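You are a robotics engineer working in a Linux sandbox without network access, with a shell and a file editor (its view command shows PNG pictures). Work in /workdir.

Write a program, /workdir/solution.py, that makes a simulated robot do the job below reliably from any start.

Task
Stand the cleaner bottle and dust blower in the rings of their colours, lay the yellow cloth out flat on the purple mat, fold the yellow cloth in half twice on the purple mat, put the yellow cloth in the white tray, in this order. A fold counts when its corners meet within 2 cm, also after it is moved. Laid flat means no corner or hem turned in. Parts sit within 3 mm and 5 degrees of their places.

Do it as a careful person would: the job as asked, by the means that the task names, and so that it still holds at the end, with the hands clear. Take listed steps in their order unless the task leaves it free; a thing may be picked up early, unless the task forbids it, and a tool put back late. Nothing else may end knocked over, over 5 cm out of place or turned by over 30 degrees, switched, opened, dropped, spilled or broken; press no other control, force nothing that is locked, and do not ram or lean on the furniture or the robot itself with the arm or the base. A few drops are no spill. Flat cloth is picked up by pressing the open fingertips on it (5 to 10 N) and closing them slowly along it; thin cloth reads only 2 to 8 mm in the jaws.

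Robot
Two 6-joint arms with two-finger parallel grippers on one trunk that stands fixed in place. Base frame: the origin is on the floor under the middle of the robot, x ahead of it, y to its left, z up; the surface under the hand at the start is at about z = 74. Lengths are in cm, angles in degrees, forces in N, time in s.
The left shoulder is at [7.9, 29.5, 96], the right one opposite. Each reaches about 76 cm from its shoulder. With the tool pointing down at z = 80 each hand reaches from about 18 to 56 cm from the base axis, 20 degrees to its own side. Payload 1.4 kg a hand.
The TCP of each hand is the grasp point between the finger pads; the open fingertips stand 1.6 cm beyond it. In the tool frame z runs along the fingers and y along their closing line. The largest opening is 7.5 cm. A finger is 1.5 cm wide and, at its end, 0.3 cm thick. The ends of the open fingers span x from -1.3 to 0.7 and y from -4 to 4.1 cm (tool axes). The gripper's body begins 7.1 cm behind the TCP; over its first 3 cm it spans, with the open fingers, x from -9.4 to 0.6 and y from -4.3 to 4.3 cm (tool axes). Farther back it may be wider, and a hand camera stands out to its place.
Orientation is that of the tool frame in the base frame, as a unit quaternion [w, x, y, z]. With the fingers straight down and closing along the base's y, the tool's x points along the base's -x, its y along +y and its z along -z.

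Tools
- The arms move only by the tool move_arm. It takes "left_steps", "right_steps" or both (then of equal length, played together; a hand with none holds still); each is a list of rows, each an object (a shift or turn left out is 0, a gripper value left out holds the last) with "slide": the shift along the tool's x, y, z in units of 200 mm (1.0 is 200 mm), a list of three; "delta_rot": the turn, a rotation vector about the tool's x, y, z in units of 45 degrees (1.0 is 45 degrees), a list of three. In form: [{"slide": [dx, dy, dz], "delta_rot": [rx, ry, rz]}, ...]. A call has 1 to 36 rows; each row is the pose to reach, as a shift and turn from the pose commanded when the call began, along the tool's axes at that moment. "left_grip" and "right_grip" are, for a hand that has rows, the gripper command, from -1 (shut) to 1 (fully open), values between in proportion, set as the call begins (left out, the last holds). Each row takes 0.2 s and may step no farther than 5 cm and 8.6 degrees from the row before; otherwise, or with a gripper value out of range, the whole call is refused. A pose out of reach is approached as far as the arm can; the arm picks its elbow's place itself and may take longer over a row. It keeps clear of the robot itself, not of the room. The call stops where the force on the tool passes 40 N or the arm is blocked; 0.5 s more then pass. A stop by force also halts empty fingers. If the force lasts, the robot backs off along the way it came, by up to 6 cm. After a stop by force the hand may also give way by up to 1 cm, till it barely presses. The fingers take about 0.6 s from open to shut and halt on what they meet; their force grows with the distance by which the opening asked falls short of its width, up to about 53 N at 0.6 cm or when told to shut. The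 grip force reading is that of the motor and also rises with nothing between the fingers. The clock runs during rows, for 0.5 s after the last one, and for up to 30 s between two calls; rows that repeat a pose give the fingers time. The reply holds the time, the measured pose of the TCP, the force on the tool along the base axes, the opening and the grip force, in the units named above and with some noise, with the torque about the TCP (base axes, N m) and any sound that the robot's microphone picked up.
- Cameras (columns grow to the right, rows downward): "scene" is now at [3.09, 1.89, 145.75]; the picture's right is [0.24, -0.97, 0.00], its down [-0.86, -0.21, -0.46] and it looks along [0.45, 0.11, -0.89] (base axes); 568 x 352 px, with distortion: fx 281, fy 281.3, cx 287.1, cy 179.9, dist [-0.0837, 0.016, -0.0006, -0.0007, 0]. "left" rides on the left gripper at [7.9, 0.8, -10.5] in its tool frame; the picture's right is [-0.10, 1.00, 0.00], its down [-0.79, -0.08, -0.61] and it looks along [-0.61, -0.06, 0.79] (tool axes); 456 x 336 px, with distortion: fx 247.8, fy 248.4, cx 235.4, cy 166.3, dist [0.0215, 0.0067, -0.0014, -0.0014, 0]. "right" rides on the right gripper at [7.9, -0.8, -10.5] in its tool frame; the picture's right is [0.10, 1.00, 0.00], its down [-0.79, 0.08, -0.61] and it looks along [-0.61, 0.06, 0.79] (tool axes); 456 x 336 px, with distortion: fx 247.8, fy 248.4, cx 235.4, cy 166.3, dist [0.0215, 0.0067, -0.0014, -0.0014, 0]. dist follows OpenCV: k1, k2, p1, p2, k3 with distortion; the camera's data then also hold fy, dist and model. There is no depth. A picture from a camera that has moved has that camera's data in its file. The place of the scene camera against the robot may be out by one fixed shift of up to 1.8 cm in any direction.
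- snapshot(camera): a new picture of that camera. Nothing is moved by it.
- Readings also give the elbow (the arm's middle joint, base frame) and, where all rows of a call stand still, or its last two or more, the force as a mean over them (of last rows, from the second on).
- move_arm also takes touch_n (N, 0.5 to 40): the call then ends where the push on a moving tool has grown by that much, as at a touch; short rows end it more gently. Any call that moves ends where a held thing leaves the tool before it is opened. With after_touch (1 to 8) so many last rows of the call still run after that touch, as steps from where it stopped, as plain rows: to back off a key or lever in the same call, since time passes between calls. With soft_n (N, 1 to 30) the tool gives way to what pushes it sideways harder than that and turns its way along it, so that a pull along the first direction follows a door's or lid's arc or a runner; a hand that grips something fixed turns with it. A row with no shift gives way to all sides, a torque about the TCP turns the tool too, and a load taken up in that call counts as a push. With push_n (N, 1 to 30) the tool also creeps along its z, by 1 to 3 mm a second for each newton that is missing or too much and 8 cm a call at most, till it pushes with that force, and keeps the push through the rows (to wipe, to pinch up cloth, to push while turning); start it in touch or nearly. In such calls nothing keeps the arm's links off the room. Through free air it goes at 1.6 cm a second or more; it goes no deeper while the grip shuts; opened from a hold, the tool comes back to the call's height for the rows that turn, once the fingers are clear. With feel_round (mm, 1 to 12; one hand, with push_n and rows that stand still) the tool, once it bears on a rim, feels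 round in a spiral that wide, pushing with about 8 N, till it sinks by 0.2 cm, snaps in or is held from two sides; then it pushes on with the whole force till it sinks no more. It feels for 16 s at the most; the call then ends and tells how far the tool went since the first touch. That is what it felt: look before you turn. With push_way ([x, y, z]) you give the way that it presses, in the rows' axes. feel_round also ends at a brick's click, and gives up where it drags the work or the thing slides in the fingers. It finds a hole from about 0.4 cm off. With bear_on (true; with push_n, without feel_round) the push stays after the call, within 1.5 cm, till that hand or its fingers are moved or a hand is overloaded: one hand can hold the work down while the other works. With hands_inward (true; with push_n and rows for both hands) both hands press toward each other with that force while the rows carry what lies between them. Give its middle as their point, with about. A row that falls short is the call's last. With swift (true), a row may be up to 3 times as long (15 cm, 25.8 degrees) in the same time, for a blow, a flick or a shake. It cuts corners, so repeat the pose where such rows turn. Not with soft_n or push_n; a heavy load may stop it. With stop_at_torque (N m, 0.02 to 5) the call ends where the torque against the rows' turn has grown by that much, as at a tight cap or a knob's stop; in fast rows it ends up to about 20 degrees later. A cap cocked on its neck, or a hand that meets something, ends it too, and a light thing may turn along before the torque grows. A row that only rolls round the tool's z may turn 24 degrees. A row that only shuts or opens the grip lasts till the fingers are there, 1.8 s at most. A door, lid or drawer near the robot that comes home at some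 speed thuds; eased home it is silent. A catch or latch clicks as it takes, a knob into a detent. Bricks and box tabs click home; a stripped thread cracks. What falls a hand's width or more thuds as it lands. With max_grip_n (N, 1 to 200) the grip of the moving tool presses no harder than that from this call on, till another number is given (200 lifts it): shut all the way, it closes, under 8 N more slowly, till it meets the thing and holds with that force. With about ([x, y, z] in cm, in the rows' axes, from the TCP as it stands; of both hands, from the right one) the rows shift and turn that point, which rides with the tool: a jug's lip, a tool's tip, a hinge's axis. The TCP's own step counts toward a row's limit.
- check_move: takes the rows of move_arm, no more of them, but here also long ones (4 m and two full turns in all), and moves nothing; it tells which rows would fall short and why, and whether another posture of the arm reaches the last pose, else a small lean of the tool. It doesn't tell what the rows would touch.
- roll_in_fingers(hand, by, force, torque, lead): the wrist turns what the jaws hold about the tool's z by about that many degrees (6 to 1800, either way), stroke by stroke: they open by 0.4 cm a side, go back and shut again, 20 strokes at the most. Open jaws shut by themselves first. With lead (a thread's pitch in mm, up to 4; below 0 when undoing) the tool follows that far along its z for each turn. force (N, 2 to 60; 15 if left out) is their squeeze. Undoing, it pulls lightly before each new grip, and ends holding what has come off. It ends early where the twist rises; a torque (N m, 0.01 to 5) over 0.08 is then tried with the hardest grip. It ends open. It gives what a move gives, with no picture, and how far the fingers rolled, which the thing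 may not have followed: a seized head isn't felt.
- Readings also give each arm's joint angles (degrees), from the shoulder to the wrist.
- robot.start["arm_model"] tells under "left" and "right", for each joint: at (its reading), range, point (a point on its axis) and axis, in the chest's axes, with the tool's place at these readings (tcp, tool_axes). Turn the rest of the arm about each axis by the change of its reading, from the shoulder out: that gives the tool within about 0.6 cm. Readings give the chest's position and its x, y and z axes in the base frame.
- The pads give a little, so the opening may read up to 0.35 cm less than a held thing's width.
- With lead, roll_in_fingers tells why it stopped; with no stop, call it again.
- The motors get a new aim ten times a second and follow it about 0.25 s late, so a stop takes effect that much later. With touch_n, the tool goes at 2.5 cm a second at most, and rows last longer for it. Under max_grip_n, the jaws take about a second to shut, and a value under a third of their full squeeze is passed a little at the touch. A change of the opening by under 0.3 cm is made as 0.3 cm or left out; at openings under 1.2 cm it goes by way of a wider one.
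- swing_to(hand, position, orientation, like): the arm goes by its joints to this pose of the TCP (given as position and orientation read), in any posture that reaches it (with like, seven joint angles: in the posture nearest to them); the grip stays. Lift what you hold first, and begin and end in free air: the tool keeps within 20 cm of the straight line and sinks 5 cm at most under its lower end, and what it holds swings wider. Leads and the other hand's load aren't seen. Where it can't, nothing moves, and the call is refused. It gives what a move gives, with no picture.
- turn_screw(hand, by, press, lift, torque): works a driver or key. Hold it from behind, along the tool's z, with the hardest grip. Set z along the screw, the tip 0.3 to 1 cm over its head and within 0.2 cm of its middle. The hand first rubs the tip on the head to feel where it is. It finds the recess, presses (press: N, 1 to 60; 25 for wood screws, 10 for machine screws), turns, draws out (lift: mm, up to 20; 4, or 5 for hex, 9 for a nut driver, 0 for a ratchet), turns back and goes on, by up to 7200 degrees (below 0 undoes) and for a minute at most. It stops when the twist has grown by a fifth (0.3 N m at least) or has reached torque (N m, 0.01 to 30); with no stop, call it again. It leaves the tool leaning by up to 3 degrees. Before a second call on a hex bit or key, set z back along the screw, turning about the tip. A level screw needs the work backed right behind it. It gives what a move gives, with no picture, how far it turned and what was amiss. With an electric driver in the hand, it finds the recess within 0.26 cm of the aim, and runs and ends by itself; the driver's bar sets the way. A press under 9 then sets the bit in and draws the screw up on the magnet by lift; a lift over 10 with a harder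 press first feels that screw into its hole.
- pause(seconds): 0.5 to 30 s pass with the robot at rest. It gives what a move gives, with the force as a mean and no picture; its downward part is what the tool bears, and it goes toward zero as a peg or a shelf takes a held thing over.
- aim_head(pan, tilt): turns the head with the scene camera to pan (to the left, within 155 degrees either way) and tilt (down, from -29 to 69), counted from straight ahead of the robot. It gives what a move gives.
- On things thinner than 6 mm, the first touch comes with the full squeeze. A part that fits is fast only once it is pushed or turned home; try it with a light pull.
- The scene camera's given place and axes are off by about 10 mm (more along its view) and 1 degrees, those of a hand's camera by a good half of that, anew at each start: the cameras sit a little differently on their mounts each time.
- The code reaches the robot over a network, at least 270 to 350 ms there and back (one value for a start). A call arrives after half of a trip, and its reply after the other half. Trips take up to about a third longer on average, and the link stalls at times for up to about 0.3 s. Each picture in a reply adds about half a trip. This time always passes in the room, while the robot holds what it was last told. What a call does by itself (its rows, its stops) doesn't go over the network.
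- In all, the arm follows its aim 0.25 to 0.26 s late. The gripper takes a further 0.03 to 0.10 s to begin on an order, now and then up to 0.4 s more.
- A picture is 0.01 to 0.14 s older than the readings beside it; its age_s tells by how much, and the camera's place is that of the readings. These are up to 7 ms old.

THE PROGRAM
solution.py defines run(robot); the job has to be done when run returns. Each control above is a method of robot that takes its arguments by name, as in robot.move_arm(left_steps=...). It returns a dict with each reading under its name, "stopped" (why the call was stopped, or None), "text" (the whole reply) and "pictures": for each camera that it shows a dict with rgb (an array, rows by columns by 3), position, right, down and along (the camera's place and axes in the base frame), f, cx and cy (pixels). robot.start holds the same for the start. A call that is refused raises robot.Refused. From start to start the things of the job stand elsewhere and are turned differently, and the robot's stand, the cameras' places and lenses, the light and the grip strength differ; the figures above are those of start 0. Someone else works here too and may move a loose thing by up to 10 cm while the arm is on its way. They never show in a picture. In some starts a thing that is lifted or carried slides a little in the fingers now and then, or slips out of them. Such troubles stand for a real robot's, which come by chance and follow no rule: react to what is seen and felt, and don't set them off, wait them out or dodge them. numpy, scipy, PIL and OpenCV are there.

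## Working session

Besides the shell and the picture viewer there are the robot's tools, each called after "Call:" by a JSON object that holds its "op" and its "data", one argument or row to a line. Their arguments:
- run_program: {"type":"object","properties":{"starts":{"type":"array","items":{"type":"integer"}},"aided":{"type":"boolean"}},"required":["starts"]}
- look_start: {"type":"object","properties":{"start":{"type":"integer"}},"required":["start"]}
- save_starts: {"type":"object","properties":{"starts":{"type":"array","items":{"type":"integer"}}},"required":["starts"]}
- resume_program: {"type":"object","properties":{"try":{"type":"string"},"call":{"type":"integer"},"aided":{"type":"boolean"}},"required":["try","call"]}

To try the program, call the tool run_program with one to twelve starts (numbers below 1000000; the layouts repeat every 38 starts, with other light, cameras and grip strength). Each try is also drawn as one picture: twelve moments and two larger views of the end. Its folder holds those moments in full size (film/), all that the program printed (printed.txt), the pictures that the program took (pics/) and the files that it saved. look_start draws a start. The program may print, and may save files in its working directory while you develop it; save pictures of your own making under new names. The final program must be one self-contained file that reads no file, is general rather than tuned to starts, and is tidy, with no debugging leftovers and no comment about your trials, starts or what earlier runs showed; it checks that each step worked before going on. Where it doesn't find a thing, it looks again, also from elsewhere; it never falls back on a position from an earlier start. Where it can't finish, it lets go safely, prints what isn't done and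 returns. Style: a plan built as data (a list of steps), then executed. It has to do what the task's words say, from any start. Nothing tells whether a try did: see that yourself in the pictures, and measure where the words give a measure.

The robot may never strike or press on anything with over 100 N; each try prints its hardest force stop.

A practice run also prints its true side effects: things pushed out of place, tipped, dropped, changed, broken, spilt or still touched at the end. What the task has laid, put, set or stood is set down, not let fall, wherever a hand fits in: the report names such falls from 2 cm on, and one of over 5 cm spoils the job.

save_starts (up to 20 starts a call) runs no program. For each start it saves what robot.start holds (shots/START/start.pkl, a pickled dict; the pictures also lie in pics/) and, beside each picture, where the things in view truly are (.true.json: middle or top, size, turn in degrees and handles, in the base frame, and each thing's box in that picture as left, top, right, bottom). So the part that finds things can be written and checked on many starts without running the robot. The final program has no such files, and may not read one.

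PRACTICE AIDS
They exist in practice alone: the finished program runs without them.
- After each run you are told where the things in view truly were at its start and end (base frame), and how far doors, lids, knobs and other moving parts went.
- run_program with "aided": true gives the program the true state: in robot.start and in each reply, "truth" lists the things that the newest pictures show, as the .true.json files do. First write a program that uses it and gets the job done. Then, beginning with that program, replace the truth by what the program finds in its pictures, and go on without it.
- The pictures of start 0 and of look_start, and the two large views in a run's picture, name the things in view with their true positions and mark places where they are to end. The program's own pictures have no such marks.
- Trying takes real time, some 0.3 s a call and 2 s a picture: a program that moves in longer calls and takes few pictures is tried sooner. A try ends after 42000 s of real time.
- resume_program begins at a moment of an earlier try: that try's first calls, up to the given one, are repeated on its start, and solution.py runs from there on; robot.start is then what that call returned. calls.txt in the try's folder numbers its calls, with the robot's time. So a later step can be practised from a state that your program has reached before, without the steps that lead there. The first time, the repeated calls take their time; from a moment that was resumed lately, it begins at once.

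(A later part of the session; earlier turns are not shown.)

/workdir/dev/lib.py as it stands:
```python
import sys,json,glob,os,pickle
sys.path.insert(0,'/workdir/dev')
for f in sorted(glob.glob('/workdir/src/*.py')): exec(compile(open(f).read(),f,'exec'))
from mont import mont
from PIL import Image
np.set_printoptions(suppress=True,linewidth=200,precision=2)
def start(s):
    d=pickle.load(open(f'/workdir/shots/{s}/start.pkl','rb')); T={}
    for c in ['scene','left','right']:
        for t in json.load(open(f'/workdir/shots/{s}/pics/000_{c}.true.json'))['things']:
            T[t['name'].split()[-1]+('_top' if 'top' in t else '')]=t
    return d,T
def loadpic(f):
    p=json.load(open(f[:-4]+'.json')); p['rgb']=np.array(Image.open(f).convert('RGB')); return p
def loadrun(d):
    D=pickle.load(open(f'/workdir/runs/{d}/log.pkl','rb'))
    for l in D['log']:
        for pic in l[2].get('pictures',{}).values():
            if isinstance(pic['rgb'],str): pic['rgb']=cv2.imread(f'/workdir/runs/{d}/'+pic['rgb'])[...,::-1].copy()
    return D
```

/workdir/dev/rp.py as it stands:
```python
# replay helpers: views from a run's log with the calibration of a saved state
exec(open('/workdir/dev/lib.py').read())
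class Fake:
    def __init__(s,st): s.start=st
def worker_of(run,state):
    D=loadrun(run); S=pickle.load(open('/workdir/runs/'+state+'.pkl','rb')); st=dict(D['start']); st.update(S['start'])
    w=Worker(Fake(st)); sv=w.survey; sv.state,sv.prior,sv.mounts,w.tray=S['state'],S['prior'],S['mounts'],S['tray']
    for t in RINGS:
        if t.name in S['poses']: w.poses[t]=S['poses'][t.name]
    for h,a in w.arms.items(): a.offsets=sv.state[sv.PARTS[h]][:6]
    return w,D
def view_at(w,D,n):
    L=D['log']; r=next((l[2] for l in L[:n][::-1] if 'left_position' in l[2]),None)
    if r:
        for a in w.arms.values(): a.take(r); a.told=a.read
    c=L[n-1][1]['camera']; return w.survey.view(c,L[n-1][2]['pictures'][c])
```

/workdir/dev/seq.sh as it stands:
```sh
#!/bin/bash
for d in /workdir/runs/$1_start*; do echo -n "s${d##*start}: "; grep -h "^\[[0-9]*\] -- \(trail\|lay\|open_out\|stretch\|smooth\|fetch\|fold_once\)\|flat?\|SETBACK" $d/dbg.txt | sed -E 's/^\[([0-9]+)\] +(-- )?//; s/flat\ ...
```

```bash
cd /workdir && python dev/g9.py 155 | cut -c1-260; for d in runs/155_start*; do echo "== $d"; grep -h ">> strip\|>> PACKET\|== FLAT\|hem miss\|SETBACK" $d/dbg.txt | sed -E 's/== FLAT t=[0-9]+ open.*sides/FLAT/' | cut -c1-150 | awk '!/PACKET/{p=0} /PACKET/{if(p)next; p=1} {print}'; done | head -170
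```

```text
155s38    n3 g 0.20/0.30 | place R  0.13 L  0.19 | hand moved R  0.02 -0.04 L -0.14 -0.02 | ends in L  1.7  1.9 R  1.0  1.7 | pred U  1.0  0.2 L  0.4  1.5 | obs U  0.7  1.9 L -0.1  2.6
155s38    n4 g 0.20/0.30 | place R  0.04 L -0.21 | hand moved R -0.03 -0.11 L  0.00 -0.22 | ends in L  2.0  2.0 R  1.5  1.6 | pred U  0.7 -1.2 L  0.1 -0.8 | obs U  0.6 -0.4 L  0.1 -0.2
155s39    n1 g 0.20/0.34 | place R  0.29 L  0.94 | hand moved R  0.09  0.05 L -0.22  0.05 | ends in L  1.0  1.4 R  1.8  2.0 | pred U -0.3  1.9 L -0.0  1.8 | obs U  0.2  0.3 L  0.2  1.1
155s39    n3 g 0.20/0.27 | place R -0.13 L -0.06 | hand moved R  0.06 -0.01 L -0.09 -0.25 | ends in L  1.6  1.6 R  1.6  1.5 | pred U -0.0  1.0 L -0.4 -0.6 | obs U  0.3  0.1 L -0.2 -1.0
155s40    n1 g 0.16/0.28 | place R  0.47 L -0.63 | hand moved R -0.06 -0.08 L  0.33 -0.78 | ends in L  2.7  3.3 R  2.0  2.0 | pred U  1.9 -0.7 L  1.9 -3.7 | obs U -1.1  3.7 L -1.1 -0.8
155s41    n1 g 0.17/0.28 | place R  0.42 L  0.64 | hand moved R  0.05  0.05 L  0.03  0.32 | ends in L  1.0  1.4 R  1.9  2.0 | pred U  0.5  0.9 L -0.1  1.4 | obs U  1.2 -0.3 L -0.1  0.6
155s41    n1 g 0.17/0.28 | place R  0.21 L  0.40 | hand moved R -0.00  0.06 L -0.06  0.15 | ends in L  1.4  1.7 R  1.9  1.6 | pred U  0.8  1.4 L -0.2  1.1 | obs U  0.8 -0.2 L  0.1 -0.1
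155s43    n1 g 0.21/0.63 | place R -0.43 L -1.15 | hand moved R  0.00  0.25 L -0.15  0.04 | ends in L  1.3  1.4 R  1.6  1.6 | pred U  0.1  1.1 L -1.4 -1.8 | obs U  2.2  1.6 L -0.4 -1.9
155s44    n4 g 0.18/0.30 | place R  0.10 L  0.35 | hand moved R -0.03 -0.00 L -0.07  0.04 | ends in L  1.4  1.5 R  1.2  1.6 | pred U  0.2 -0.1 L  0.4  0.9 | obs U  0.1 -0.2 L  0.2  0.0
155s44    n1 g 0.21/0.31 | place R  0.28 L  0.01 | hand moved R  0.07 -0.04 L -0.03  0.12 | ends in L  1.5  1.8 R  1.6  1.8 | pred U  0.4  0.5 L  0.3  1.2 | obs U  0.6  0.3 L -0.2  0.9
155s45    n2 g 0.89/0.24 | place R  0.19 L  1.30 | hand moved R  0.02  0.33 L -0.01  0.27 | ends in L  1.6  0.6 R  1.7  1.6 | pred U  0.5  0.9 L  0.4  1.6 | obs U -0.1 -0.5 L  0.0  0.3
155s45    n3 g 0.19/0.19 | place R -0.45 L -1.85 | hand moved R -0.33 -0.12 L -0.04 -0.13 | ends in L  1.9  2.2 R  1.5  1.5 | pred U  0.4 -1.4 L -1.6 -3.3 | obs U -0.2 -3.0 L -2.2 -3.4
155s46    n2 g 0.20/0.31 | place R -0.01 L -0.42 | hand moved R  0.04  0.03 L -0.17  0.28 | ends in L  2.0  2.0 R  1.7  1.9 | pred U  0.3  2.3 L  0.3  1.5 | obs U  0.9  2.5 L  0.4  1.8
155s47    n1 g 0.69/0.32 | place R  0.20 L  0.20 | hand moved R  0.06  0.14 L -0.19  0.29 | ends in L  1.1  1.3 R  1.8  1.5 | pred U  0.3  0.8 L  0.2  1.1 | obs U  0.7 -0.3 L  0.4  0.4
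155s47    n4 g 0.21/0.29 | place R -0.12 L -0.04 | hand moved R -0.00  0.04 L -0.11  0.21 | ends in L  3.7  3.0 R  2.2  3.4 | pred U  2.4 -0.6 L -1.6  0.8 | obs U  4.3 -2.4 L -0.6  0.8
155s48    n4 g 0.23/0.35 | place R -0.77 L -0.50 | hand moved R  0.12  0.09 L -0.11 -0.03 | ends in L  0.8  1.1 R  2.1  1.7 | pred U -2.4  1.2 L -2.3  1.1 | obs U  0.8 -0.3 L  0.3  0.8
155s49    n3 g 0.74/0.29 | place R  0.08 L  0.12 | hand moved R -0.05  0.25 L -0.17  0.17 | ends in L  1.3  1.4 R  1.6  2.0 | pred U  0.4 -0.5 L -0.0 -0.1 | obs U  0.7 -1.5 L  0.7 -0.6
resid mean [ 0.32 -0.37  0.07 -0.15] sd [1.28 1.54 1.08 0.98] obs mean [ 0.75  0.08 -0.15  0.08] sd [1.11 1.61 0.66 1.35]
[[ 0.23  0.05 -0.57  0.27  1.   -0.32  0.1   0.19 -0.28 -0.03]
 [ 0.06  0.39  0.59 -0.07 -0.32  1.    0.17  0.34  0.32  0.01]
 [-0.36  0.53  0.18  0.73  0.1   0.17  1.    0.63  0.2   0.64]
 [-0.02  0.46  0.27  0.81  0.19  0.34  0.63  1.    0.35  0.61]]
== runs/155_start38
[271] == FLAT t=540 t=540 open 0.98 top 1.0 (65.5 -10.2 0.6) (63.7 25.1 0.1) (28.6 23.3 0.7) (31.1 -11.7 0.1) sides [35.4 35.2 35.  34.4]
[298] >> strip L [-0.73 -0.23] R [0.04 0.56] lens T 34.9 B 35.7 z [0.8 0.3 0.3 0.1]
[314] >> strip L [-0.16 -0.42] R [0.93 0.31] lens T 35.0 B 35.7 z [0.7 0.3 0.3 0.1]
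[331] >> strip L [-0.22 -0.49] R [1.14 0.41] lens T 34.8 B 35.6 z [0.7 0.3 0.3 0.1]
[339] >> strip L [-0.22 -0.49] R [1.14 0.41] lens T 34.8 B 35.6 z [0.7 0.3 0.3 0.1]
[357]    hem miss -0.13 PUSH
[365]    hem miss -0.13 
[389] >> PACKET max 3.80 (-0.0 0.0 0.1) (1.2 1.0 0.1) (1.1 3.6 0.1) (0.7 1.9 0.3)
[391]   !! SETBACK the corners of the yellow cloth do not meet check_corners<check_corners<fold_twice<g
[488] == FLAT t=1022 t=1022 open 0.99 top 1.1 (61.1 21.5 0.1) (61.2 -13.6 0.8) (25.9 -14.4 0.1) (25.7 21.2 1.0) sides [35.1 35.3 35.6 35.4]
[515] >> strip L [-0.65 -0.17] R [-0.83  0.34] lens T 35.3 B 35.8 z [1.2 0.4 0.4 0.2]
[531] >> strip L [ 0.32 -0.51] R [0.64 0.03] lens T 35.2 B 35.8 z [1.4 0.6 0.4 0.2]
[539] >> strip L [ 0.32 -0.51] R [0.64 0.03] lens T 35.2 B 35.8 z [1.4 0.6 0.4 0.2]
[557]    hem miss 0.10 PUSH
[565]    hem miss 0.10 
[574]    hem miss 1.02 
[598] >> PACKET max 1.71 (-0.0 0.0 0.1) (1.4 0.5 0.1) (1.5 0.3 0.8) (0.6 -0.4 1.0)
== runs/155_start39
[194] == FLAT t=396 t=396 open 1.00 top 0.6 (62.2 -17.3 0.1) (60.2 18.0 0.1) (25.5 16.7 0.1) (26.8 -18.7 0.1) sides [35.4 34.7 35.4 35.4]
[221] >> strip L [-0.77  0.15] R [-0.75  0.29] lens T 35.4 B 35.5 z [0.7 0.4 0.1 0.1]
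[237] >> strip L [-0.17 -0.41] R [ 1.34 -0.15] lens T 35.1 B 35.4 z [0.6 0.7 0.2 0.1]
[257] >> strip L [0.64 0.04] R [0.79 0.17] lens T 35.3 B 35.4 z [0.5 0.7 0.3 0.1]
[265] >> strip L [0.64 0.04] R [0.79 0.17] lens T 35.3 B 35.4 z [0.5 0.7 0.3 0.1]
[298] >> PACKET max 2.42 (-0.0 0.0 0.1) (0.7 1.1 0.1) (0.9 2.2 0.2) (0.2 0.3 0.6)
[300]   !! SETBACK the corners of the yellow cloth do not meet check_corners<check_corners<fold_twice<g
[448] == FLAT t=985 t=985 open 0.99 top 1.5 (31.3 -18.2 1.5) (65.8 -11.9 0.1) (59.9 22.8 0.1) (25.9 16.0 0.1) sides [35.1 35.2 34.7 34.6]
[475] >> strip L [ 0.73 -1.21] R [-0.66 -0.14] lens T 34.2 B 35.3 z [0.3 0.3 2.  1.2]
[492] >> strip L [ 0.76 -1.57] R [ 0.74 -1.07] lens T 34.6 B 35.1 z [0.3 0.4 1.6 1.4]
[511] >> strip L [ 0.77 -1.57] R [-0.11 -0.34] lens T 33.9 B 35.1 z [0.3 0.4 2.  1.3]
[533] >> strip L [ 1.34 -0.07] R [-0.16  0.51] lens T 34.5 B 35.0 z [0.3 0.3 1.7 1.4]
[554] >> strip L [ 1.16 -1.12] R [ 0.14 -0.66] lens T 34.8 B 35.3 z [0.3 0.3 2.  1.3]
[577] >> strip L [ 1.3  -0.49] R [-0.01 -0.14] lens T 34.4 B 34.8 z [0.3 0.3 1.7 1.3]
[585] >> strip L [ 1.3  -0.49] R [-0.01 -0.14] lens T 34.4 B 34.8 z [0.3 0.3 1.7 1.3]
[603]    hem miss -0.08 PUSH
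[611]    hem miss -0.08 
[635] >> PACKET max 2.33 (-0.0 0.0 0.2) (1.3 0.8 0.1) (1.1 -0.2 1.8) (0.3 0.1 2.1)
== runs/155_start40
[296] == FLAT t=681 t=681 open 0.98 top 1.2 (28.3 -12.0 0.1) (63.5 -10.0 1.2) (61.6 25.1 0.1) (28.1 21.5 0.1) sides [35.3 35.1 33.7 33.5]
[323] >> strip L [ 4.13 -0.57] R [0.15 1.26] lens T 33.9 B 35.5 z [0.3 0.1 0.3 0.1]
[340] >> strip L [ 3.3  -0.99] R [0.59 0.71] lens T 33.8 B 35.4 z [0.3 0.1 0.3 0.1]
[360] >> strip L [ 3.  -1.1] R [0.1 0.2] lens T 34.2 B 35.4 z [0.3 0.1 0.3 0.1]
[368] >> strip L [ 3.  -1.1] R [0.1 0.2] lens T 34.2 B 35.4 z [0.3 0.1 0.3 0.1]
[401] >> PACKET max 4.62 (-0.0 0.0 0.3) (0.8 4.5 0.1) (-0.3 3.7 0.3) (-1.1 3.7 0.5)
[403]   !! SETBACK the corners of the yellow cloth do not meet check_corners<check_corners<fold_twice<g
== runs/155_start41
[210] == FLAT t=432 t=432 open 0.99 top 1.1 (62.6 -16.8 0.4) (27.4 -19.3 0.1) (25.5 15.8 0.5) (60.5 18.0 0.2) sides [35.3 35.2 35.2 34.9]
[237] >> strip L [-1.07 -0.12] R [-1.41  0.12] lens T 35.3 B 35.6 z [0.5 0.1 0.2 0.5]
[254] >> strip L [ 0.29 -0.8 ] R [ 0.99 -0.08] lens T 34.8 B 35.5 z [0.7 0.1 0.3 0.6]
[262] >> strip L [ 0.29 -0.8 ] R [ 0.99 -0.08] lens T 34.8 B 35.5 z [0.7 0.1 0.3 0.6]
[295] >> PACKET max 1.70 (-0.0 0.0 0.1) (1.6 -0.5 0.1) (1.5 0.1 0.6) (1.2 -0.3 0.7)
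[320]   !! SETBACK again check_corners<draw_into_tray<g<execute
[438] == FLAT t=964 t=964 open 0.98 top 1.1 (60.6 17.2 0.3) (61.5 -17.4 0.1) (26.2 -18.9 0.5) (25.3 16.1 1.1) sides [34.6 35.3 35.  35.3]
[465] >> strip L [-0.66 -0.62] R [-0.86 -0.02] lens T 34.9 B 35.5 z [1.3 0.2 0.9 0.4]
[482] >> strip L [ 0.47 -1.14] R [ 0.52 -0.36] lens T 34.6 B 35.4 z [1.5 0.3 0.8 0.9]
[490] >> strip L [ 0.47 -1.14] R [ 0.52 -0.36] lens T 34.6 B 35.4 z [1.5 0.3 0.8 0.9]
[523] >> PACKET max 1.61 (-0.0 0.0 0.1) (1.0 0.2 0.2) (1.1 0.1 1.3) (0.8 -0.2 1.2)
== runs/155_start42
[355] == FLAT t=794 t=794 open 0.99 top 0.8 (24.9 20.1 0.7) (29.6 -14.7 0.1) (64.8 -10.4 0.3) (60.0 24.0 0.1) sides [35.2 35.4 34.8 35.4]
[382] >> strip L [-2.63  1.26] R [-0.25  0.58] lens T 35.2 B 34.4 z [0.6 0.3 0.1 0.1]
[398] >> strip L [0.76 1.86] R [0.15 1.19] lens T 35.2 B 34.5 z [0.8 1.1 0.3 0.1]
[413] >> strip L [0.52 1.09] R [0.8  1.07] lens T 34.7 B 34.7 z [1.2 1.1 0.3 0.1]
[435] >> strip L [-0.14  0.01] R [ 1.33 -0.17] lens T 34.7 B 34.5 z [1.4 1.1 0.1 0.1]
[443] >> strip L [-0.14  0.01] R [ 1.33 -0.17] lens T 34.7 B 34.5 z [1.4 1.1 0.1 0.1]
[461]    hem miss -0.35 PUSH
[469]    hem miss -0.35 
[478]    hem miss 0.64 
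[495]   !! SETBACK the yellow cloth did not come along carry<g<carry<fold
== runs/155_start43
[403] == FLAT t=949 t=949 open 0.99 top 2.1 (62.3 16.9 0.1) (61.7 -17.3 2.1) (27.6 -19.0 0.7) (27.8 15.8 0.1) sides [34.3 34.2 34.8 34.5]
[430] >> strip L [ 0.98 -1.14] R [-2.08 -1.07] lens T 34.1 B 34.0 z [0.4 0.7 1.8 0.1]
[447] >> strip L [ 0.97 -1.27] R [-0.25 -1.82] lens T 34.4 B 33.8 z [0.3 0.8 1.5 0.1]
[467] >> strip L [ 1.09 -1.43] R [-1.11 -1.35] lens T 33.9 B 33.9 z [0.3 0.8 1.7 0.1]
[491] >> strip L [ 1.44 -0.42] R [-1.24 -1.18] lens T 34.4 B 33.5 z [0.3 0.5 1.9 0.1]
[499] >> strip L [ 1.44 -0.42] R [-1.24 -1.18] lens T 34.4 B 33.5 z [0.3 0.5 1.9 0.1]
[532] >> PACKET max 3.36 (-0.0 0.0 1.1) (1.8 1.6 0.1) (1.4 -0.3 1.3) (2.2 1.6 3.1)
== runs/155_start44
[198] == FLAT t=387 t=387 open 1.00 top 0.8 (59.9 -19.2 0.1) (24.4 -18.1 0.1) (25.2 17.1 0.8) (60.0 15.9 0.1) sides [35.5 35.2 34.9 35.1]
[225] >> strip L [-0.69  0.21] R [-0.52  0.47] lens T 35.1 B 35.4 z [1.5 0.9 0.1 0.1]
[242] >> strip L [-0.35  0.22] R [0.44 0.41] lens T 35.1 B 35.3 z [1.4 1.  0.3 0.1]
[259] >> strip L [-0.28  0.14] R [0.78 0.35] lens T 34.9 B 35.1 z [1.4 1.1 0.3 0.1]
[267] >> strip L [-0.28  0.14] R [0.78 0.35] lens T 34.9 B 35.1 z [1.4 1.1 0.3 0.1]
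[285]    hem miss -0.71 
[294]    hem miss 0.20 PUSH
[302]    hem miss 0.20 
[326] >> PACKET max 1.22 (-0.0 0.0 0.1) (0.9 -0.1 0.1) (1.1 -0.1 0.6) (0.1 -0.2 0.7)
[351]   !! SETBACK again check_corners<draw_into_tray<g<execute
[528] == FLAT t=1108 t=1108 open 1.00 top 1.4 (60.7 -20.3 0.4) (25.9 -16.3 0.1) (29.7 18.8 0.5) (63.7 14.5 0.4) sides [35.  35.3 34.3 34.9]
[555] >> strip L [-1.46  0.46] R [-0.29 -0.12] lens T 35.3 B 34.7 z [1.6 1.  0.2 0.1]
[572] >> strip L [-0.33  0.38] R [ 0.77 -0.12] lens T 35.3 B 34.8 z [1.3 1.  0.2 0.1]
[589] >> strip L [-0.2   0.22] R [ 0.98 -0.19] lens T 35.2 B 34.8 z [1.3 1.  0.2 0.1]
[606] >> strip L [0.29 0.13] R [ 1.12 -0.19] lens T 35.2 B 34.8 z [1.4 1.  0.2 0.1]
[614] >> strip L [0.29 0.13] R [ 1.12 -0.19] lens T 35.2 B 34.8 z [1.4 1.  0.2 0.1]
[647] >> PACKET max 1.31 (-0.0 0.0 0.1) (1.0 -0.1 0.1) (0.8 0.8 0.7) (0.6 0.3 0.9)
== runs/155_start45
[189] == FLAT t=393 t=393 open 1.00 top 1.1 (60.4 -18.4 1.1) (25.3 -18.9 1.0) (24.7 16.2 0.5) (59.3 15.7 1.1) sides [35.1 35.1 34.6 34.1]
[216] >> strip L [-2.34  1.38] R [-0.55  0.31] lens T 35.2 B 34.1 z [0.4 0.1 1.5 0.1]
[233] >> strip L [-1.75  0.82] R [ 0.78 -0.09] lens T 35.0 B 34.0 z [1.3 0.1 1.3 0.1]
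[250] >> strip L [-1.12  0.86] R [1.06 0.06] lens T 34.9 B 34.0 z [1.2 0.1 1.2 0.1]
[258] >> strip L [-1.12  0.86] R [1.06 0.06] lens T 34.9 B 34.0 z [1.2 0.1 1.2 0.1]
[276]    hem miss -0.40 
[300] >> PACKET max 1.96 (-0.0 0.0 0.1) (0.3 -0.4 1.0) (0.3 -0.1 1.2) (-0.1 -0.5 2.0)
[302]   !! SETBACK the corners of the yellow cloth do not meet check_corners<check_corners<fold_twice<g
[449] == FLAT t=972 t=972 open 1.00 top 1.6 (26.4 -16.2 0.2) (27.7 19.3 0.8) (63.1 18.0 0.3) (60.7 -16.3 1.6) sides [35.5 35.4 34.4 34.3]
[476] >> strip L [-0.74 -0.16] R [-2.73 -1.34] lens T 35.3 B 34.1 z [1.  0.3 0.1 0.1]
[493] >> strip L [ 0.03 -0.72] R [-1.12 -1.69] lens T 35.1 B 34.1 z [1.2 0.3 0.8 0.1]
[511] >> strip L [ 0.97 -0.65] R [-0.76 -1.67] lens T 35.2 B 34.1 z [1.  0.3 0.6 0.1]
[519] >> strip L [ 0.97 -0.65] R [-0.76 -1.67] lens T 35.2 B 34.1 z [1.  0.3 0.6 0.1]
[537]    hem miss -0.07 PUSH
[545]    hem miss -0.07 
[569] >> PACKET max 4.11 (-0.0 0.0 0.1) (1.5 -0.1 0.3) (-0.7 -3.5 0.3) (-0.2 -3.0 2.3)
[571]   !! SETBACK the corners of the yellow cloth do not meet check_corners<check_corners<fold_twice<g
== runs/155_start46
[230] == FLAT t=488 t=488 open 1.00 top 0.6 (61.1 -12.0 0.1) (25.8 -13.7 0.4) (24.4 21.6 0.3) (59.6 23.4 0.1) sides [35.4 35.3 35.3 35.4]
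[257] >> strip L [2.89 1.2 ] R [-0.6   1.84] lens T 35.3 B 35.7 z [0.5 0.3 0.6 0.4]
[274] >> strip L [ 1.42 -0.01] R [0.81 0.91] lens T 34.8 B 35.7 z [0.7 0.3 0.7 0.4]
[293] >> strip L [1.12 0.53] R [-0.6   1.19] lens T 35.0 B 35.7 z [0.5 0.3 0.7 0.4]
[314] >> strip L [ 0.68 -0.35] R [-0.05  0.22] lens T 35.2 B 35.8 z [0.7 0.3 0.8 0.2]
[332] >> strip L [ 1.39 -0.27] R [0.46 0.38] lens T 35.2 B 35.8 z [0.7 0.3 0.8 0.3]
[340] >> strip L [ 1.39 -0.27] R [0.46 0.38] lens T 35.2 B 35.8 z [0.7 0.3 0.8 0.3]
[357]    hem miss 0.64 
[381] >> PACKET max 3.36 (-0.0 0.0 0.1) (1.7 0.9 0.1) (2.1 2.7 0.2) (0.9 2.5 0.7)
[383]   !! SETBACK the corners of the yellow cloth do not meet check_corners<check_corners<fold_twice<g
== runs/155_start47
[220] == FLAT t=461 t=461 open 1.00 top 0.9 (63.7 -15.9 0.1) (61.3 19.0 0.1) (26.1 17.2 0.1) (28.2 -18.2 0.1) sides [35.  35.2 35.4 35.7]
[259] >> strip L [-1.15 -1.97] R [ 3.17 -1.52] lens T 35.1 B 35.3 z [0.7 1.  0.1 0.5]
[278] >> strip L [ 0.22 -0.35] R [ 1.71 -0.67] lens T 35.0 B 34.7 z [0.7 1.  0.4 0.5]
[300] >> strip L [ 0.36 -0.21] R [ 0.57 -0.42] lens T 35.0 B 34.8 z [0.7 0.9 0.3 0.5]
[308] >> strip L [ 0.36 -0.21] R [ 0.57 -0.42] lens T 35.0 B 34.8 z [0.7 0.9 0.3 0.5]
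[341] >> PACKET max 1.75 (-0.0 0.0 0.1) (0.7 0.2 0.1) (1.1 0.6 1.3) (0.7 -0.3 1.1)
[366]   !! SETBACK again check_corners<draw_into_tray<g<execute
[478] == FLAT t=1044 t=1044 open 0.99 top 1.2 (62.1 18.8 0.4) (62.6 -16.0 1.2) (27.5 -17.7 0.1) (26.6 17.8 0.9) sides [34.8 35.1 35.5 35.5]
[505] >> strip L [-0.77 -0.64] R [-0.38 -0.32] lens T 35.2 B 35.5 z [0.9 0.1 1.4 0.1]
[522] >> strip L [-0.1  -0.99] R [ 0.21 -0.73] lens T 35.1 B 35.3 z [0.9 0.1 1.1 0.1]
[540] >> strip L [-0.01 -1.06] R [ 1.13 -1.01] lens T 35.1 B 35.2 z [1.  0.1 0.9 0.1]
[548] >> strip L [-0.01 -1.06] R [ 1.13 -1.01] lens T 35.1 B 35.2 z [1.  0.1 0.9 0.1]
[566]    hem miss 0.09 PUSH
[574]    hem miss 0.09 
[610] >> PACKET max 5.01 (-0.0 0.0 0.1) (2.1 -0.3 0.1) (1.5 0.5 0.1) (4.3 -2.4 0.9)
[612]   !! SETBACK the corners of the yellow cloth do not meet check_corners<check_corners<fold_twice<g
== runs/155_start48
[241] == FLAT t=459 t=459 open 0.99 top 2.4 (60.3 -15.9 0.8) (57.6 17.6 2.4) (23.2 17.3 0.1) (25.1 -18.2 0.1) sides [33.7 34.5 35.5 35.3]
[268] >> strip L [-0.42 -1.32] R [ 2.69 -1.48] lens T 35.6 B 35.3 z [0.9 0.1 0.1 0.1]
[288] >> strip L [ 0.42 -0.57] R [ 1.68 -1.01] lens T 35.5 B 35.1 z [0.9 0.1 0.2 0.1]
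[310] >> strip L [ 1.2  -0.08] R [ 0.92 -0.64] lens T 35.4 B 34.9 z [0.6 0.1 0.2 0.1]
[318] >> strip L [ 1.2  -0.08] R [ 0.92 -0.64] lens T 35.4 B 34.9 z [0.6 0.1 0.2 0.1]
[336]    hem miss 0.18 PUSH
[344]    hem miss 0.18 
[353]    hem miss 0.88 
[377] >> PACKET max 2.17 (-0.0 0.0 0.1) (0.7 1.0 0.4) (1.0 1.8 0.4) (0.8 -0.3 0.8)
[379]   !! SETBACK the corners of the yellow cloth do not meet check_corners<check_corners<fold_twice<g
[435]   !! SETBACK the fingers came up empty pinch<g<take_tip<change_ends
== runs/155_start49
[275] == FLAT t=610 t=610 open 0.99 top 1.2 (29.7 -17.2 0.1) (26.8 18.1 0.3) (60.9 22.3 0.4) (64.7 -12.6 1.2) sides [35.5 34.3 35.1 35.3]
[314] >> strip L [-0.65 -1.27] R [ 0.07 -1.22] lens T 35.3 B 35.3 z [0.5 0.1 0.1 0.1]
[331] >> strip L [ 0.45 -1.92] R [ 1.84 -1.61] lens T 34.9 B 35.2 z [0.6 0.1 0.1 0.1]
[351] >> strip L [ 0.45 -1.92] R [ 1.48 -1.64] lens T 34.9 B 35.2 z [0.6 0.1 0.1 0.1]
[371] >> strip L [ 0.1 -1.8] R [ 1.4 -1.7] lens T 35.3 B 35.4 z [0.6 0.1 0.1 0.1]
[394] >> strip L [ 0.24 -0.32] R [1.1 0.2] lens T 35.0 B 35.5 z [0.5 0.1 0.5 0.1]
[402] >> strip L [ 0.24 -0.32] R [1.1 0.2] lens T 35.0 B 35.5 z [0.5 0.1 0.5 0.1]
[420]    hem miss -0.20 PUSH
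[428]    hem miss -0.20 
[452] >> PACKET max 1.88 (-0.0 0.0 0.1) (0.5 0.1 0.3) (1.2 -0.5 0.2) (0.7 -1.5 0.9)
[477]   !! SETBACK again check_corners<draw_into_tray<g<execute
```

```bash
cd /workdir && python - <<'E'
import json,glob,collections
L=collections.defaultdict(list)
for s in range(38):
    m=None
    for f in glob.glob(f'shots/{s}/pics/*.true.json'):
        d=json.load(open(f)); d=d if isinstance(d,list) else d.get('things',d)
        for t in d:
            if 'mat' in t['name'] and 'top' in t: m=tuple(t['top'][:2])
            if m is None and 'tray' in t['name'] and 'top' in t: m=(round(t['top'][0]+17.8,1),round(t['top'][1]-38.3,1))
    L[m].append(s)
for k,v in sorted(L.items(),key=lambda kv:str(kv[0])): print(k,v)
E
bash dev/seq.sh 153 | grep s28; grep -n "REACH\|margin\|NOT REACHED\|flat?" runs/153_start28/dbg.txt | cut -c1-220 | head -50
```

```text
(44.7, -39.6) [14]
(49.6, -1.4) [1, 6, 29, 31]
(49.6, 3.6) [3, 7, 9, 10, 15, 16, 23, 24, 25, 26, 36]
(49.6, 8.6) [2, 19, 32]
(54.6, -1.4) [34]
(54.6, -6.4) [27, 30]
(54.6, 3.6) [12, 17, 20, 35]
(54.6, 8.6) [0, 4, 8, 13, 18, 22, 28, 33, 37]
(59.6, 3.6) [5, 11, 21]grep: runs/153_start28/dbg.txt: No such file or directory
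```

```bash
cd /workdir && cat src/60_job.py && cat dev/mock.py
```

```text
# ---------------------------------------------------------------- the job

# Poses for the survey: distance from the arm's base, bearing from the mat's middle, height, turn, lean.
LOOKS = [(30, 0, 27, 0, 15), (33, -16, 22, 60, 10), (40, 0, 29, 35, 35), (41, 8, 21, 75, 5), (50, 0, 22, 0, 30),
         (41, -8, 21, -75, 5), (40, 0, 29, -35, 35), (33, 16, 22, -60, 10), (26, 0, 21, 0, -8)]

PLATE = np.array([17.5, 42.0, 88.0])            # how far the robot's own plate reaches ahead, aside and up
# How far a way rises over its higher end and swerves to its left; None leaves that to the joints.
DETOURS = [(None, 0), (0, 0), (4, 0), (None, 5), (None, -5), (0, 7), (0, -7), (0, None), (8, 0), (0, 13), (0, -13), (12, 0), (6, 10), (6, -10)]
ARMS_APART = 3.5                                # the robot keeps its arms this far from each other


def box_distance(beyond):
    """Distance from a box, given how far points lie beyond its faces."""
    return length(np.maximum(beyond, 0)) + np.minimum(beyond.max(-1), 0)


class Worker:
    """Moves and looks that every step of the job needs."""

    def __init__(self, robot):
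        self.rig = Rig(robot)
        self.arms = self.rig.arms
        self.survey = Survey(self.rig)
        self.poses = {}         # where the bottle and the blower were last seen
        self.tray = None        # its middle and turn

    @property
    def table(self):
        return self.survey.table

    def parked(self, hand):
        way = self.survey.mat_yaw + (42 if hand == "left" else -12)
        return at(self.arms[hand].linkage.base + 19 * heading(way), self.table + 26), facing(way, 7)

    def is_parked(self, hand):
        return length(self.arms[hand].pose[0] - self.parked(hand)[0]) < 3.5

    def park(self, *hands):
        """Gets hands out of the way; where one has crossed to the other's side, the farther one goes first."""
        hands = sorted(hands or HANDS, key=lambda hand: -self.arms[hand].pose[0][0])
        crossed = any(SIGN[hand] * self.arms[hand].pose[0][1] < -5 for hand in hands)
        for group in [hands] * (not crossed) + [[hand] for hand in hands] * 2:
            ways = {hand: self.route(hand, self.parked(hand)) for hand in group if not self.is_parked(hand)}
            if ways:
                self.rig.move(ways, opening=JAWS)

    def in_tray(self, spot, height=TRAY_FLOOR):
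        return at(self.tray[0] + turn([0, 0, self.tray[1]])[:2, :2] @ spot, self.table + height)

    def free_space(self, points, ignore):
        """Distance of each point from all on and round the table that a hand must not hit."""
        height = points[:, 2] - self.table
        x, y = self.survey.to_mat(points).T
        gaps = [MAT[0] / 2 - x, y + 52,
                box_distance(np.c_[points[:, 0], np.abs(points[:, 1]), points[:, 2]] - PLATE)]
        gaps += [box_distance(np.c_[length(points[:, :2] - arm.linkage.base) - 7, points[:, 2] - 104]) for arm in self.arms.values()]
        if self.tray:
            x, y = ((points[:, :2] - self.tray[0]) @ turn([0, 0, self.tray[1]])[:2, :2]).T
            rim = box_distance(np.abs(np.c_[x, y]) - TRAY / 2)
            walls = np.minimum(np.abs(rim), np.maximum(np.abs(x - 8.6), rim))
            gaps.append(box_distance(np.c_[walls - 0.3, height - TRAY_RIM - 0.8]))
        for thing, (base, frame) in self.poses.items():
            if thing is not ignore:
                local = (points - base) @ frame
                gaps.append(box_distance(np.c_[length(local[:, :2]) - thing.radius, local[:, 2] - thing.height, -local[:, 2]]))
        return np.min(gaps, 0)

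    def margin(self, hand, poses, ignore=None, load=None):
        """The least room, in cm, that the hand and the joints have at these poses; a load is a thing and its hold."""
        balls = [hand_balls()]
        if load:
            ignore, (base, frame) = load
            balls.append([(*(base + frame[:, 2] * level), ignore.radius) for level in np.arange(1.5, ignore.height - 1, 2.5)])
        balls = np.vstack(balls)
        points = np.vstack([position + balls[:, :3] @ axes.T for position, axes in poses])
        may_touch = np.tile(balls[:, 2] > -3, len(poses))
        gaps = np.minimum(self.free_space(points, ignore), points[:, 2] - self.table + 2.5 * may_touch)
        arm, neighbour = self.arms[hand], self.arms[other(hand)]
        beside = neighbour.balls(neighbour.goal)
        return min((gaps - np.tile(balls[:, 3], len(poses))).min(),
                   *(min(arm.slack(pose) / 4, room_between(arm.balls(pose), beside) - ARMS_APART) for pose in poses))

    def route(self, hand, goal, load=None):
        """Way points to a pose: straight if that is clear, else over or round what stands in the way."""
        arm = self.arms[hand]
        start = arm.goal
        joints = [arm.linkage.inverse(*pose) for pose in (start, goal)]
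        side = at(unit(left_of(goal[0][:2] - start[0][:2])), 0)
        enough = min(2.5, self.margin(hand, [start, goal], load=load) - 0.1)
        tried = []
        for rise, aside in DETOURS:
            way = []
            for share in (0.12, 0.3, 0.5, 0.7, 0.88):
                position, axes = arm.linkage.forward(joints[0] + (joints[1] - joints[0]) * share)
                if aside is not None:
                    position = between(start, goal, share)[0] + side * aside * math.sin(math.pi * share) ** 0.5
                if rise is not None:
                    position[2] = max(start[0][2], goal[0][2]) + rise
                way.append((position, axes))
            way.append(goal)
            tried.append((self.margin(hand, [row[0] for row in in_steps([start], zip(way), 3, 20)], load=load), way))
            if tried[-1][0] >= enough:
                return way
        return max(tried, key=lambda entry: entry[0])[1]

    def travel(self, hand, goal, load=None, **options):
        return self.rig.move({hand: self.route(hand, goal, load)}, **options)

    def tips(self, hand):
        """Where the fingertips of a hand were last sent, with the tool's axes."""
        position, axes = self.arms[hand].goal
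        return position + TIP * axes[:, 2], axes

    def reaching(self, hand, tips):
        """The tool's pose for given fingertips, pitched outward and turned back as far as the arm's reach and wrist demand."""
        arm = self.arms[hand]
        hinge = at(heading(arm.bearing_to(tips[0]) - 90), 0)
        tried = []
        for pitch in range(95):
            axes = turn(hinge * pitch) @ tips[1]
            roll = arm.linkage.inverse(tips[0] - TIP * axes[:, 2], axes)[5] - arm.offsets[5]
            axes = axes @ turn(UP * arm.linkage.sign * (np.clip(roll, *(arm.linkage.limits[5] + [7.5, -7.5])) - roll))
            pose = tips[0] - TIP * axes[:, 2], axes
            tried.append((arm.slack(pose), pose))
            if tried[-1][0] > 7:
                break
        return max(tried, key=lambda entry: entry[0])[1]

    def sweep(self, ways, step=2.2, **options):
        """Moves the fingertips of the hands through their way points at an even pace."""
        rows = in_steps([self.tips(hand) for hand in ways], zip(*ways.values()), step, 6)
        ways = {hand: [self.reaching(hand, tips) for tips in way] for hand, way in zip(ways, zip(*rows))}
        return self.rig.move(ways, step=4.5, **options)

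    def find_mat(self):
        view = self.survey.view("scene", self.rig.robot.start["pictures"]["scene"])
        for pan in (None, 0, -40, 40):
            if pan is not None:
                self.rig.call("aim_head", pan=pan, tilt=58)
                view = self.survey.look("scene")
            if self.survey.find_mat(view):
                return
        raise Trouble("the purple mat is not in sight")

    def calibrate(self):
        survey = self.survey
        self.find_mat()
        self.park()
        self.rig.call("aim_head", pan=bearing(survey.from_mat([0, 3])), tilt=60)
        view = survey.look("scene")
        survey.find_mat(view)
        survey.add(view)
        for hand, arm in self.arms.items():
            views = []
            for reach, swing, height, twist, lean in LOOKS:
                way = arm.bearing_to(survey.mat_middle) + swing
                pose = at(arm.linkage.base + reach * heading(way), self.table + height), facing(way + twist, lean)
                if arm.slack(pose) > 2:
                    self.rig.move({hand: pose}, hold=1)
                    views.append(survey.look(hand))
                    survey.add(views[-1])
            survey.add_fingers(views)
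            self.park(hand)
        if survey.solve() > 1.5:
            raise Trouble("the cameras do not agree on the mat's place")

    def overview(self):
        """A picture of the bench with both arms out of the way."""
        self.park()
        return self.survey.look("scene")

    def locate_tray(self, view):
        near = self.tray or (self.survey.from_mat([-14, 36]), self.survey.mat_yaw)
        score, middle, yaw = find_tray(view, self.table, *near)
        if score > 0.09:
            self.tray = middle, yaw
        return score > 0.09
# kinematic stand-in for the robot with a painted cloth: finds crashes and tight spots in the cloth steps
exec(open('/workdir/dev/lib.py').read())
class Mock:
    class Refused(Exception): pass
    def __init__(s,n):
        s.start,s.T=start(n); s.pose={h:Arm(h,s.start).read for h in HANDS}; s.gap={h:7.5 for h in HANDS}; s.t=0; s.poly=None
        s.mount={}
        for h in HANDS:
            v=View(s.start['pictures'][h]); s.mount[h]=((v.position-s.pose[h][0])@s.pose[h][1], s.pose[h][1].T@v.axes)
    def reply(s):
        r={'stopped':None,'t':s.t}
        for h in HANDS:
            x,y,z,w=Rotation.from_matrix(s.pose[h][1]).as_quat(); r.update({h+'_position':s.pose[h][0],h+'_orientation':[w,x,y,z],h+'_finger_gap':s.gap[h],h+'_ft_force':[0,0,0]})
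        return r
    def move_arm(s,**k):
        w=s.w; rows={}
        for h in HANDS:
            if h+'_steps' in k:
                p,a=w.arms[h].told; rows[h]=[(p+a@np.array(r.get('slide',[0,0,0]))*20,a@turn(np.array(r.get('delta_rot',[0,0,0]))*45)) for r in k[h+'_steps']]
                if h+'_grip' in k: s.gap[h]=max(.25,(k[h+'_grip']+1)*3.75)
        n=len(next(iter(rows.values()))); s.t+=n*.2+.9
        import sys; f=sys._getframe(1); names=[]
        while f: names.append(f.f_code.co_name); f=f.f_back
        name='<'.join(x for x in names if x not in('call','move','sweep','carry','<module>','travel','run_all'))
        worst={}
        for i in range(n):
            for h in rows: s.pose[h]=rows[h][i]
            room=room_between(*[w.arms[h].balls(s.pose[h]) for h in HANDS]); worst['room']=min(worst.get('room',(99,)),(room-4,i))
            for h in rows:
                b=hand_balls(s.gap[h]); pts=s.pose[h][0]+b[:,:3]@s.pose[h][1].T
                worst[h+' free']=min(worst.get(h+' free',(99,)),((w.free_space(pts,None)-b[:,3]).min()-1,i))
                worst[h+' table']=min(worst.get(h+' table',(99,)),((pts[:,2]-74-b[:,3])[b[:,2]<-3].min(),i))
                worst[h+' slack']=min(worst.get(h+' slack',(99,)),(w.arms[h].slack(s.pose[h])/4-.5,i))
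        bad={k:'%.1f@%d/%d'%(v[0],v[1],n) for k,v in worst.items() if v[0]<0}
        if bad: print('    ',name,bad)
        if 'push_n' in k:
            for h in rows: p,a=s.pose[h]; s.pose[h]=at(p,74-TIP*a[2,2]+abs(a[2,1])*(s.gap[h]/2+.3)),a
        return s.reply()
    def aim_head(s,**k): return s.reply()
    def snapshot(s,camera):
        pic=dict(s.start['pictures'][camera])
        if camera in HANDS:
            p,a=s.pose[camera]; pos,ax=p+a@s.mount[camera][0],a@s.mount[camera][1]
        else: pos=np.array(pic['position']); ax=turn([0,0,bearing(s.w.survey.from_mat([0,3]))])@turn([0,60,0])@np.array([[0,0,1],[-1,0,0],[0,-1,0.]])
        pic.update(position=pos,right=ax[:,0],down=ax[:,1],along=ax[:,2]); v=View(pic)
        im=np.zeros(pic['rgb'].shape,np.uint8); im[:]=(100,60,170)
        P=s.poly() if callable(s.poly) else s.poly
        P=np.vstack([np.linspace(a,b,30) for a,b in zip(P,np.roll(P,-1,0))]); P=at(P,74.2); P=P[(P-pos)@ax[:,2]>3]
        cv2.fillPoly(im,[np.round(v.project(P)*8).astype(np.int32)],(200,160,20),cv2.LINE_AA,3); pic['rgb']=im
        return dict(s.reply(),pictures={camera:pic})
def run_all(n):
    r=Mock(n); w=r.w=Worker(r); T=r.T; yaw=-45 if n==14 else 0
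    w.survey.state[33:36]=*T['mat_top']['top'][:2],yaw
    tr=T.get('tray') or T.get('tray_top'); w.tray=(np.array((tr.get('centre') or tr['top'])[:2]),yaw); w.locate_tray=lambda v:True
    for t in RINGS: w.poses[t]=w.in_tray(RING_SPOTS[t]),np.eye(3)
    print('start',n,'mat',w.survey.mat_middle,'tray',w.survey.to_mat(w.tray[0]))
    for h in HANDS: r.pose[h]=w.parked(h); w.arms[h].take(r.reply()); w.arms[h].told=w.arms[h].read
    d=Spreader(w); f=Folder(w); r.poly=np.array([[30,-10],[40,-10],[40,0],[30,0.]]); d.survey_bench()
    print('   reach',d.within_reach(),[round(float(length(d.spot(45,g*SIDE/2)-w.arms[h].linkage.base))) for h,g in SIGN.items()])
    box=lambda x0,x1,y0,y1: np.array([d.spot(*p) for p in ((x0,y0),(x1,y0),(x1,y1),(x0,y1))])
    def step(name,fn):
        try: t=r.t; fn(); print('  ',name,'ok %.0fs'%(r.t-t))
        except Setback as e: print('  ',name,'SETBACK',e); d.put_down(); f.put_down()
    def hook(obj,name,poly):
        old=getattr(obj,name)
        def g(*a,**k): x=old(*a,**k); r.poly=poly; return x
        setattr(obj,name,g)
    def rect(c,way,dp,wd): return np.array([c+x*dp/2*heading(yaw+way)+y*wd/2*heading(yaw+way+90) for x,y in ((-1,-1),(1,-1),(1,1),(-1,1))])
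    if 'S' in MODE:
        r.poly=np.array([w.survey.from_mat(p) for p in ((-20,-42),(-3,-40),(0,-28),(-18,-26))])
        hook(d,'trail',lambda:np.array([d.place_of('right')+x*unit(d.spot(38,14)-d.place_of('right') if n!=28 else heading(130))+y*left_of(heading(90 if n!=28 else 130)) for x,y in ((-3,0),(30,-10),(46,0),(30,10))]) if not hasattr(d,'_k') else d._k)
        old_trail=d.trail
        def trail():
            old_trail(); r.poly=r.poly()
        d.trail=trail
        shapes=[rect(d.spot(45,0),-10,33,35),np.array([d.spot(*p) for p in ((30,-12),(63,-17),(60,12),(45,14))])]; old_rough=d.lay_roughly
        def rough(): old_rough(); r.poly=shapes.pop() if len(shapes)>1 else shapes[0]
        d.lay_roughly=rough; hook(d,'lay',rect(d.spot(45,0),0,26,35))
        step('open_out',lambda:d.open_out(d.survey_bench(),0))
        for rot in (0,-25):
            for way in (-1,1):
                r.poly=rect(d.spot(45,0),rot,35,35)
                step('lay %d %d'%(rot,way),lambda:d.lay_by_hem(d.survey_bench(),[-way]*3) or print('   no hem'))
    if 'M' in MODE:
        r.poly=rect(d.spot(45,0),0,35,35)
        for name,places in (('stretch',(NEAR,FAR,LEFT,RIGHT)),('smooth',range(4))):
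            for place in places: step('%s %s'%(name,place),lambda:getattr(d,name)(Quad(d.survey_bench(),0),place) or print('   not reached'))
    if 'F' in MODE:
        r.poly=rect(d.spot(45,0),0,35.4,35.4); print('   flat',d.is_flat(d.survey_bench()))
        old=f.fold
        def fold(ahead,end,way,ru,tilt):
            old(ahead,end,way,ru,tilt); r.poly=rect(end-7.6*way,bearing(way)-yaw,17.7,35.4 if tilt==0 else 17.7)
        f.fold=fold; hm=f.hem_misses; answers=[0,0,-1,1]; sm=f.side_miss; sa=[0,1]; f.side_miss=lambda q:(print('   side',sm(q)),sa.pop())[1]
        def misses(*a): hm(*a); return dict.fromkeys(HANDS,answers.pop())
        f.hem_misses=misses; eo=Sheet.edge_offset; Sheet.edge_offset=lambda s,p,i,r,*a: 1 if r==5 else eo(s,p,i,r,*a)
        step('fold1',f.fold_once); step('fold2',f.fold_twice)
        hook(f,'scoop',rect(w.in_tray(CLOTH_SPOT)[:2],0,17.7,17.7)); step('tray',f.draw_into_tray)
    if 'T' in MODE:
        r.poly=rect(w.in_tray(CLOTH_SPOT)[:2],0,17.7,17.7); step('fetch',lambda:d.open_out(d.survey_bench(),0))
    w.park()
MODE=sys.argv[1]
for n in sys.argv[2:]: run_all(int(n))
```

```bash
cd /workdir && ls -d runs/*_start28; python dev/mock.py SMFT 28 2>&1 | cut -c1-190 | head -70; d=$(ls -d runs/*_start28 | tail -1); bash dev/seq.sh $(basename $d | cut -d_ -f1) | grep s28
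```

```text
runs/010_start28
runs/011_start28
runs/141_start28
runs/150_start28
start 28 mat [54.6  8.6] tray [-9.6 20.1]
   reach True [42, 40]
   open_out ok 114s
   lay 0 -1 ok 55s
     hover<pinch_line<lay_by_hem<<lambda><step {'left free': '-0.2@17/19'}
     press<pinch<pinch_line<lay_by_hem<<lambda><step {'left free': '-0.2@0/1'}
     press<pinch<pinch_line<lay_by_hem<<lambda><step {'left free': '-0.2@0/3'}
     bear_down<settle<press<pinch<pinch_line<lay_by_hem<<lambda><step {'left free': '-0.2@0/4'}
     bear_down<settle<press<pinch<pinch_line<lay_by_hem<<lambda><step {'left free': '-0.2@0/4'}
     bear_down<gather<pinch<pinch_line<lay_by_hem<<lambda><step {'left free': '-0.2@0/2'}
     bear_down<gather<pinch<pinch_line<lay_by_hem<<lambda><step {'left free': '-0.2@0/2'}
     bear_down<gather<pinch<pinch_line<lay_by_hem<<lambda><step {'left free': '-0.2@0/2'}
     bear_down<gather<pinch<pinch_line<lay_by_hem<<lambda><step {'left free': '-0.2@0/2'}
     bear_down<gather<pinch<pinch_line<lay_by_hem<<lambda><step {'left free': '-0.2@0/2'}
     bear_down<gather<pinch<pinch_line<lay_by_hem<<lambda><step {'left free': '-0.2@0/6'}
     pinch<pinch_line<lay_by_hem<<lambda><step {'left free': '-0.2@1/2'}
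   lay 0 1 ok 49s
   no hem
   lay -25 -1 ok 0s
   no hem
   lay -25 1 ok 0s
     bear_down<slide<stretch<<lambda><step {'left free': '-2.3@7/10'}
     bear_down<slide<stretch<<lambda><step {'left free': '-2.3@0/1'}
     bear_down<slide<stretch<<lambda><step {'left free': '-2.2@0/2'}
     bear_down<slide<stretch<<lambda><step {'left free': '-2.2@0/1'}
     rise<stretch<<lambda><step {'left free': '-1.6@1/4'}
   stretch [3, 0] ok 23s
   not reached
   stretch [2, 1] ok 5s
   not reached
   stretch [2, 3] ok 0s
     hover<stretch<<lambda><step {'room': '-0.2@15/17'}
   stretch [0, 1] ok 25s
   smooth 0 ok 25s
   smooth 1 ok 19s
     bear_down<smooth<<lambda><step {'left free': '-0.3@0/3'}
   smooth 2 ok 22s
   smooth 3 ok 24s
   flat True
     bear_down<slide_upper<match_hems<fold_once<step {'left free': '-0.8@2/4'}
     rise<slide_upper<match_hems<fold_once<step {'left free': '-0.8@0/3'}
   side 0.0
     bear_down<slide<slide_upper<match_hems<fold_once<step {'left free': '-0.1@1/3'}
     bear_down<slide<slide_upper<match_hems<fold_once<step {'left free': '-0.1@0/1'}
     bear_down<slide_upper<match_hems<fold_once<step {'left free': '-1.0@2/4'}
     rise<slide_upper<match_hems<fold_once<step {'left free': '-1.0@0/3'}
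   side 0.0
   fold1 ok 159s
   fold2 ok 82s
     hover<scoop<g<draw_into_tray<step {'left free': '-0.1@1/19'}
     grip<draw_into_tray<step {'left free': '-0.8@0/1'}
     draw_into_tray<step {'left free': '-0.8@0/6'}
   tray ok 47s
   fetch ok 79s
s28: .26 O@166 t t r .93 L- s .76 x x x m .76 m .75 L+ x .59 O@474 t t r .95 L- x .66 x x L- s .82 x s .96 x x s .98 lay (-1.00, 8.00) t=876 s .93 x s .99 x x lay (-1.00, 8.00) t=1008 s .95 x s .99 x lay (-1.00, 8.00) t=1140 s .95 x s .99 x lay (-1.00, 8.00) t=1273 s .90 x s .97 x x x s .97 lay (-1.00, 8.00) t=1436 x .56 O@1461 t .19 
```

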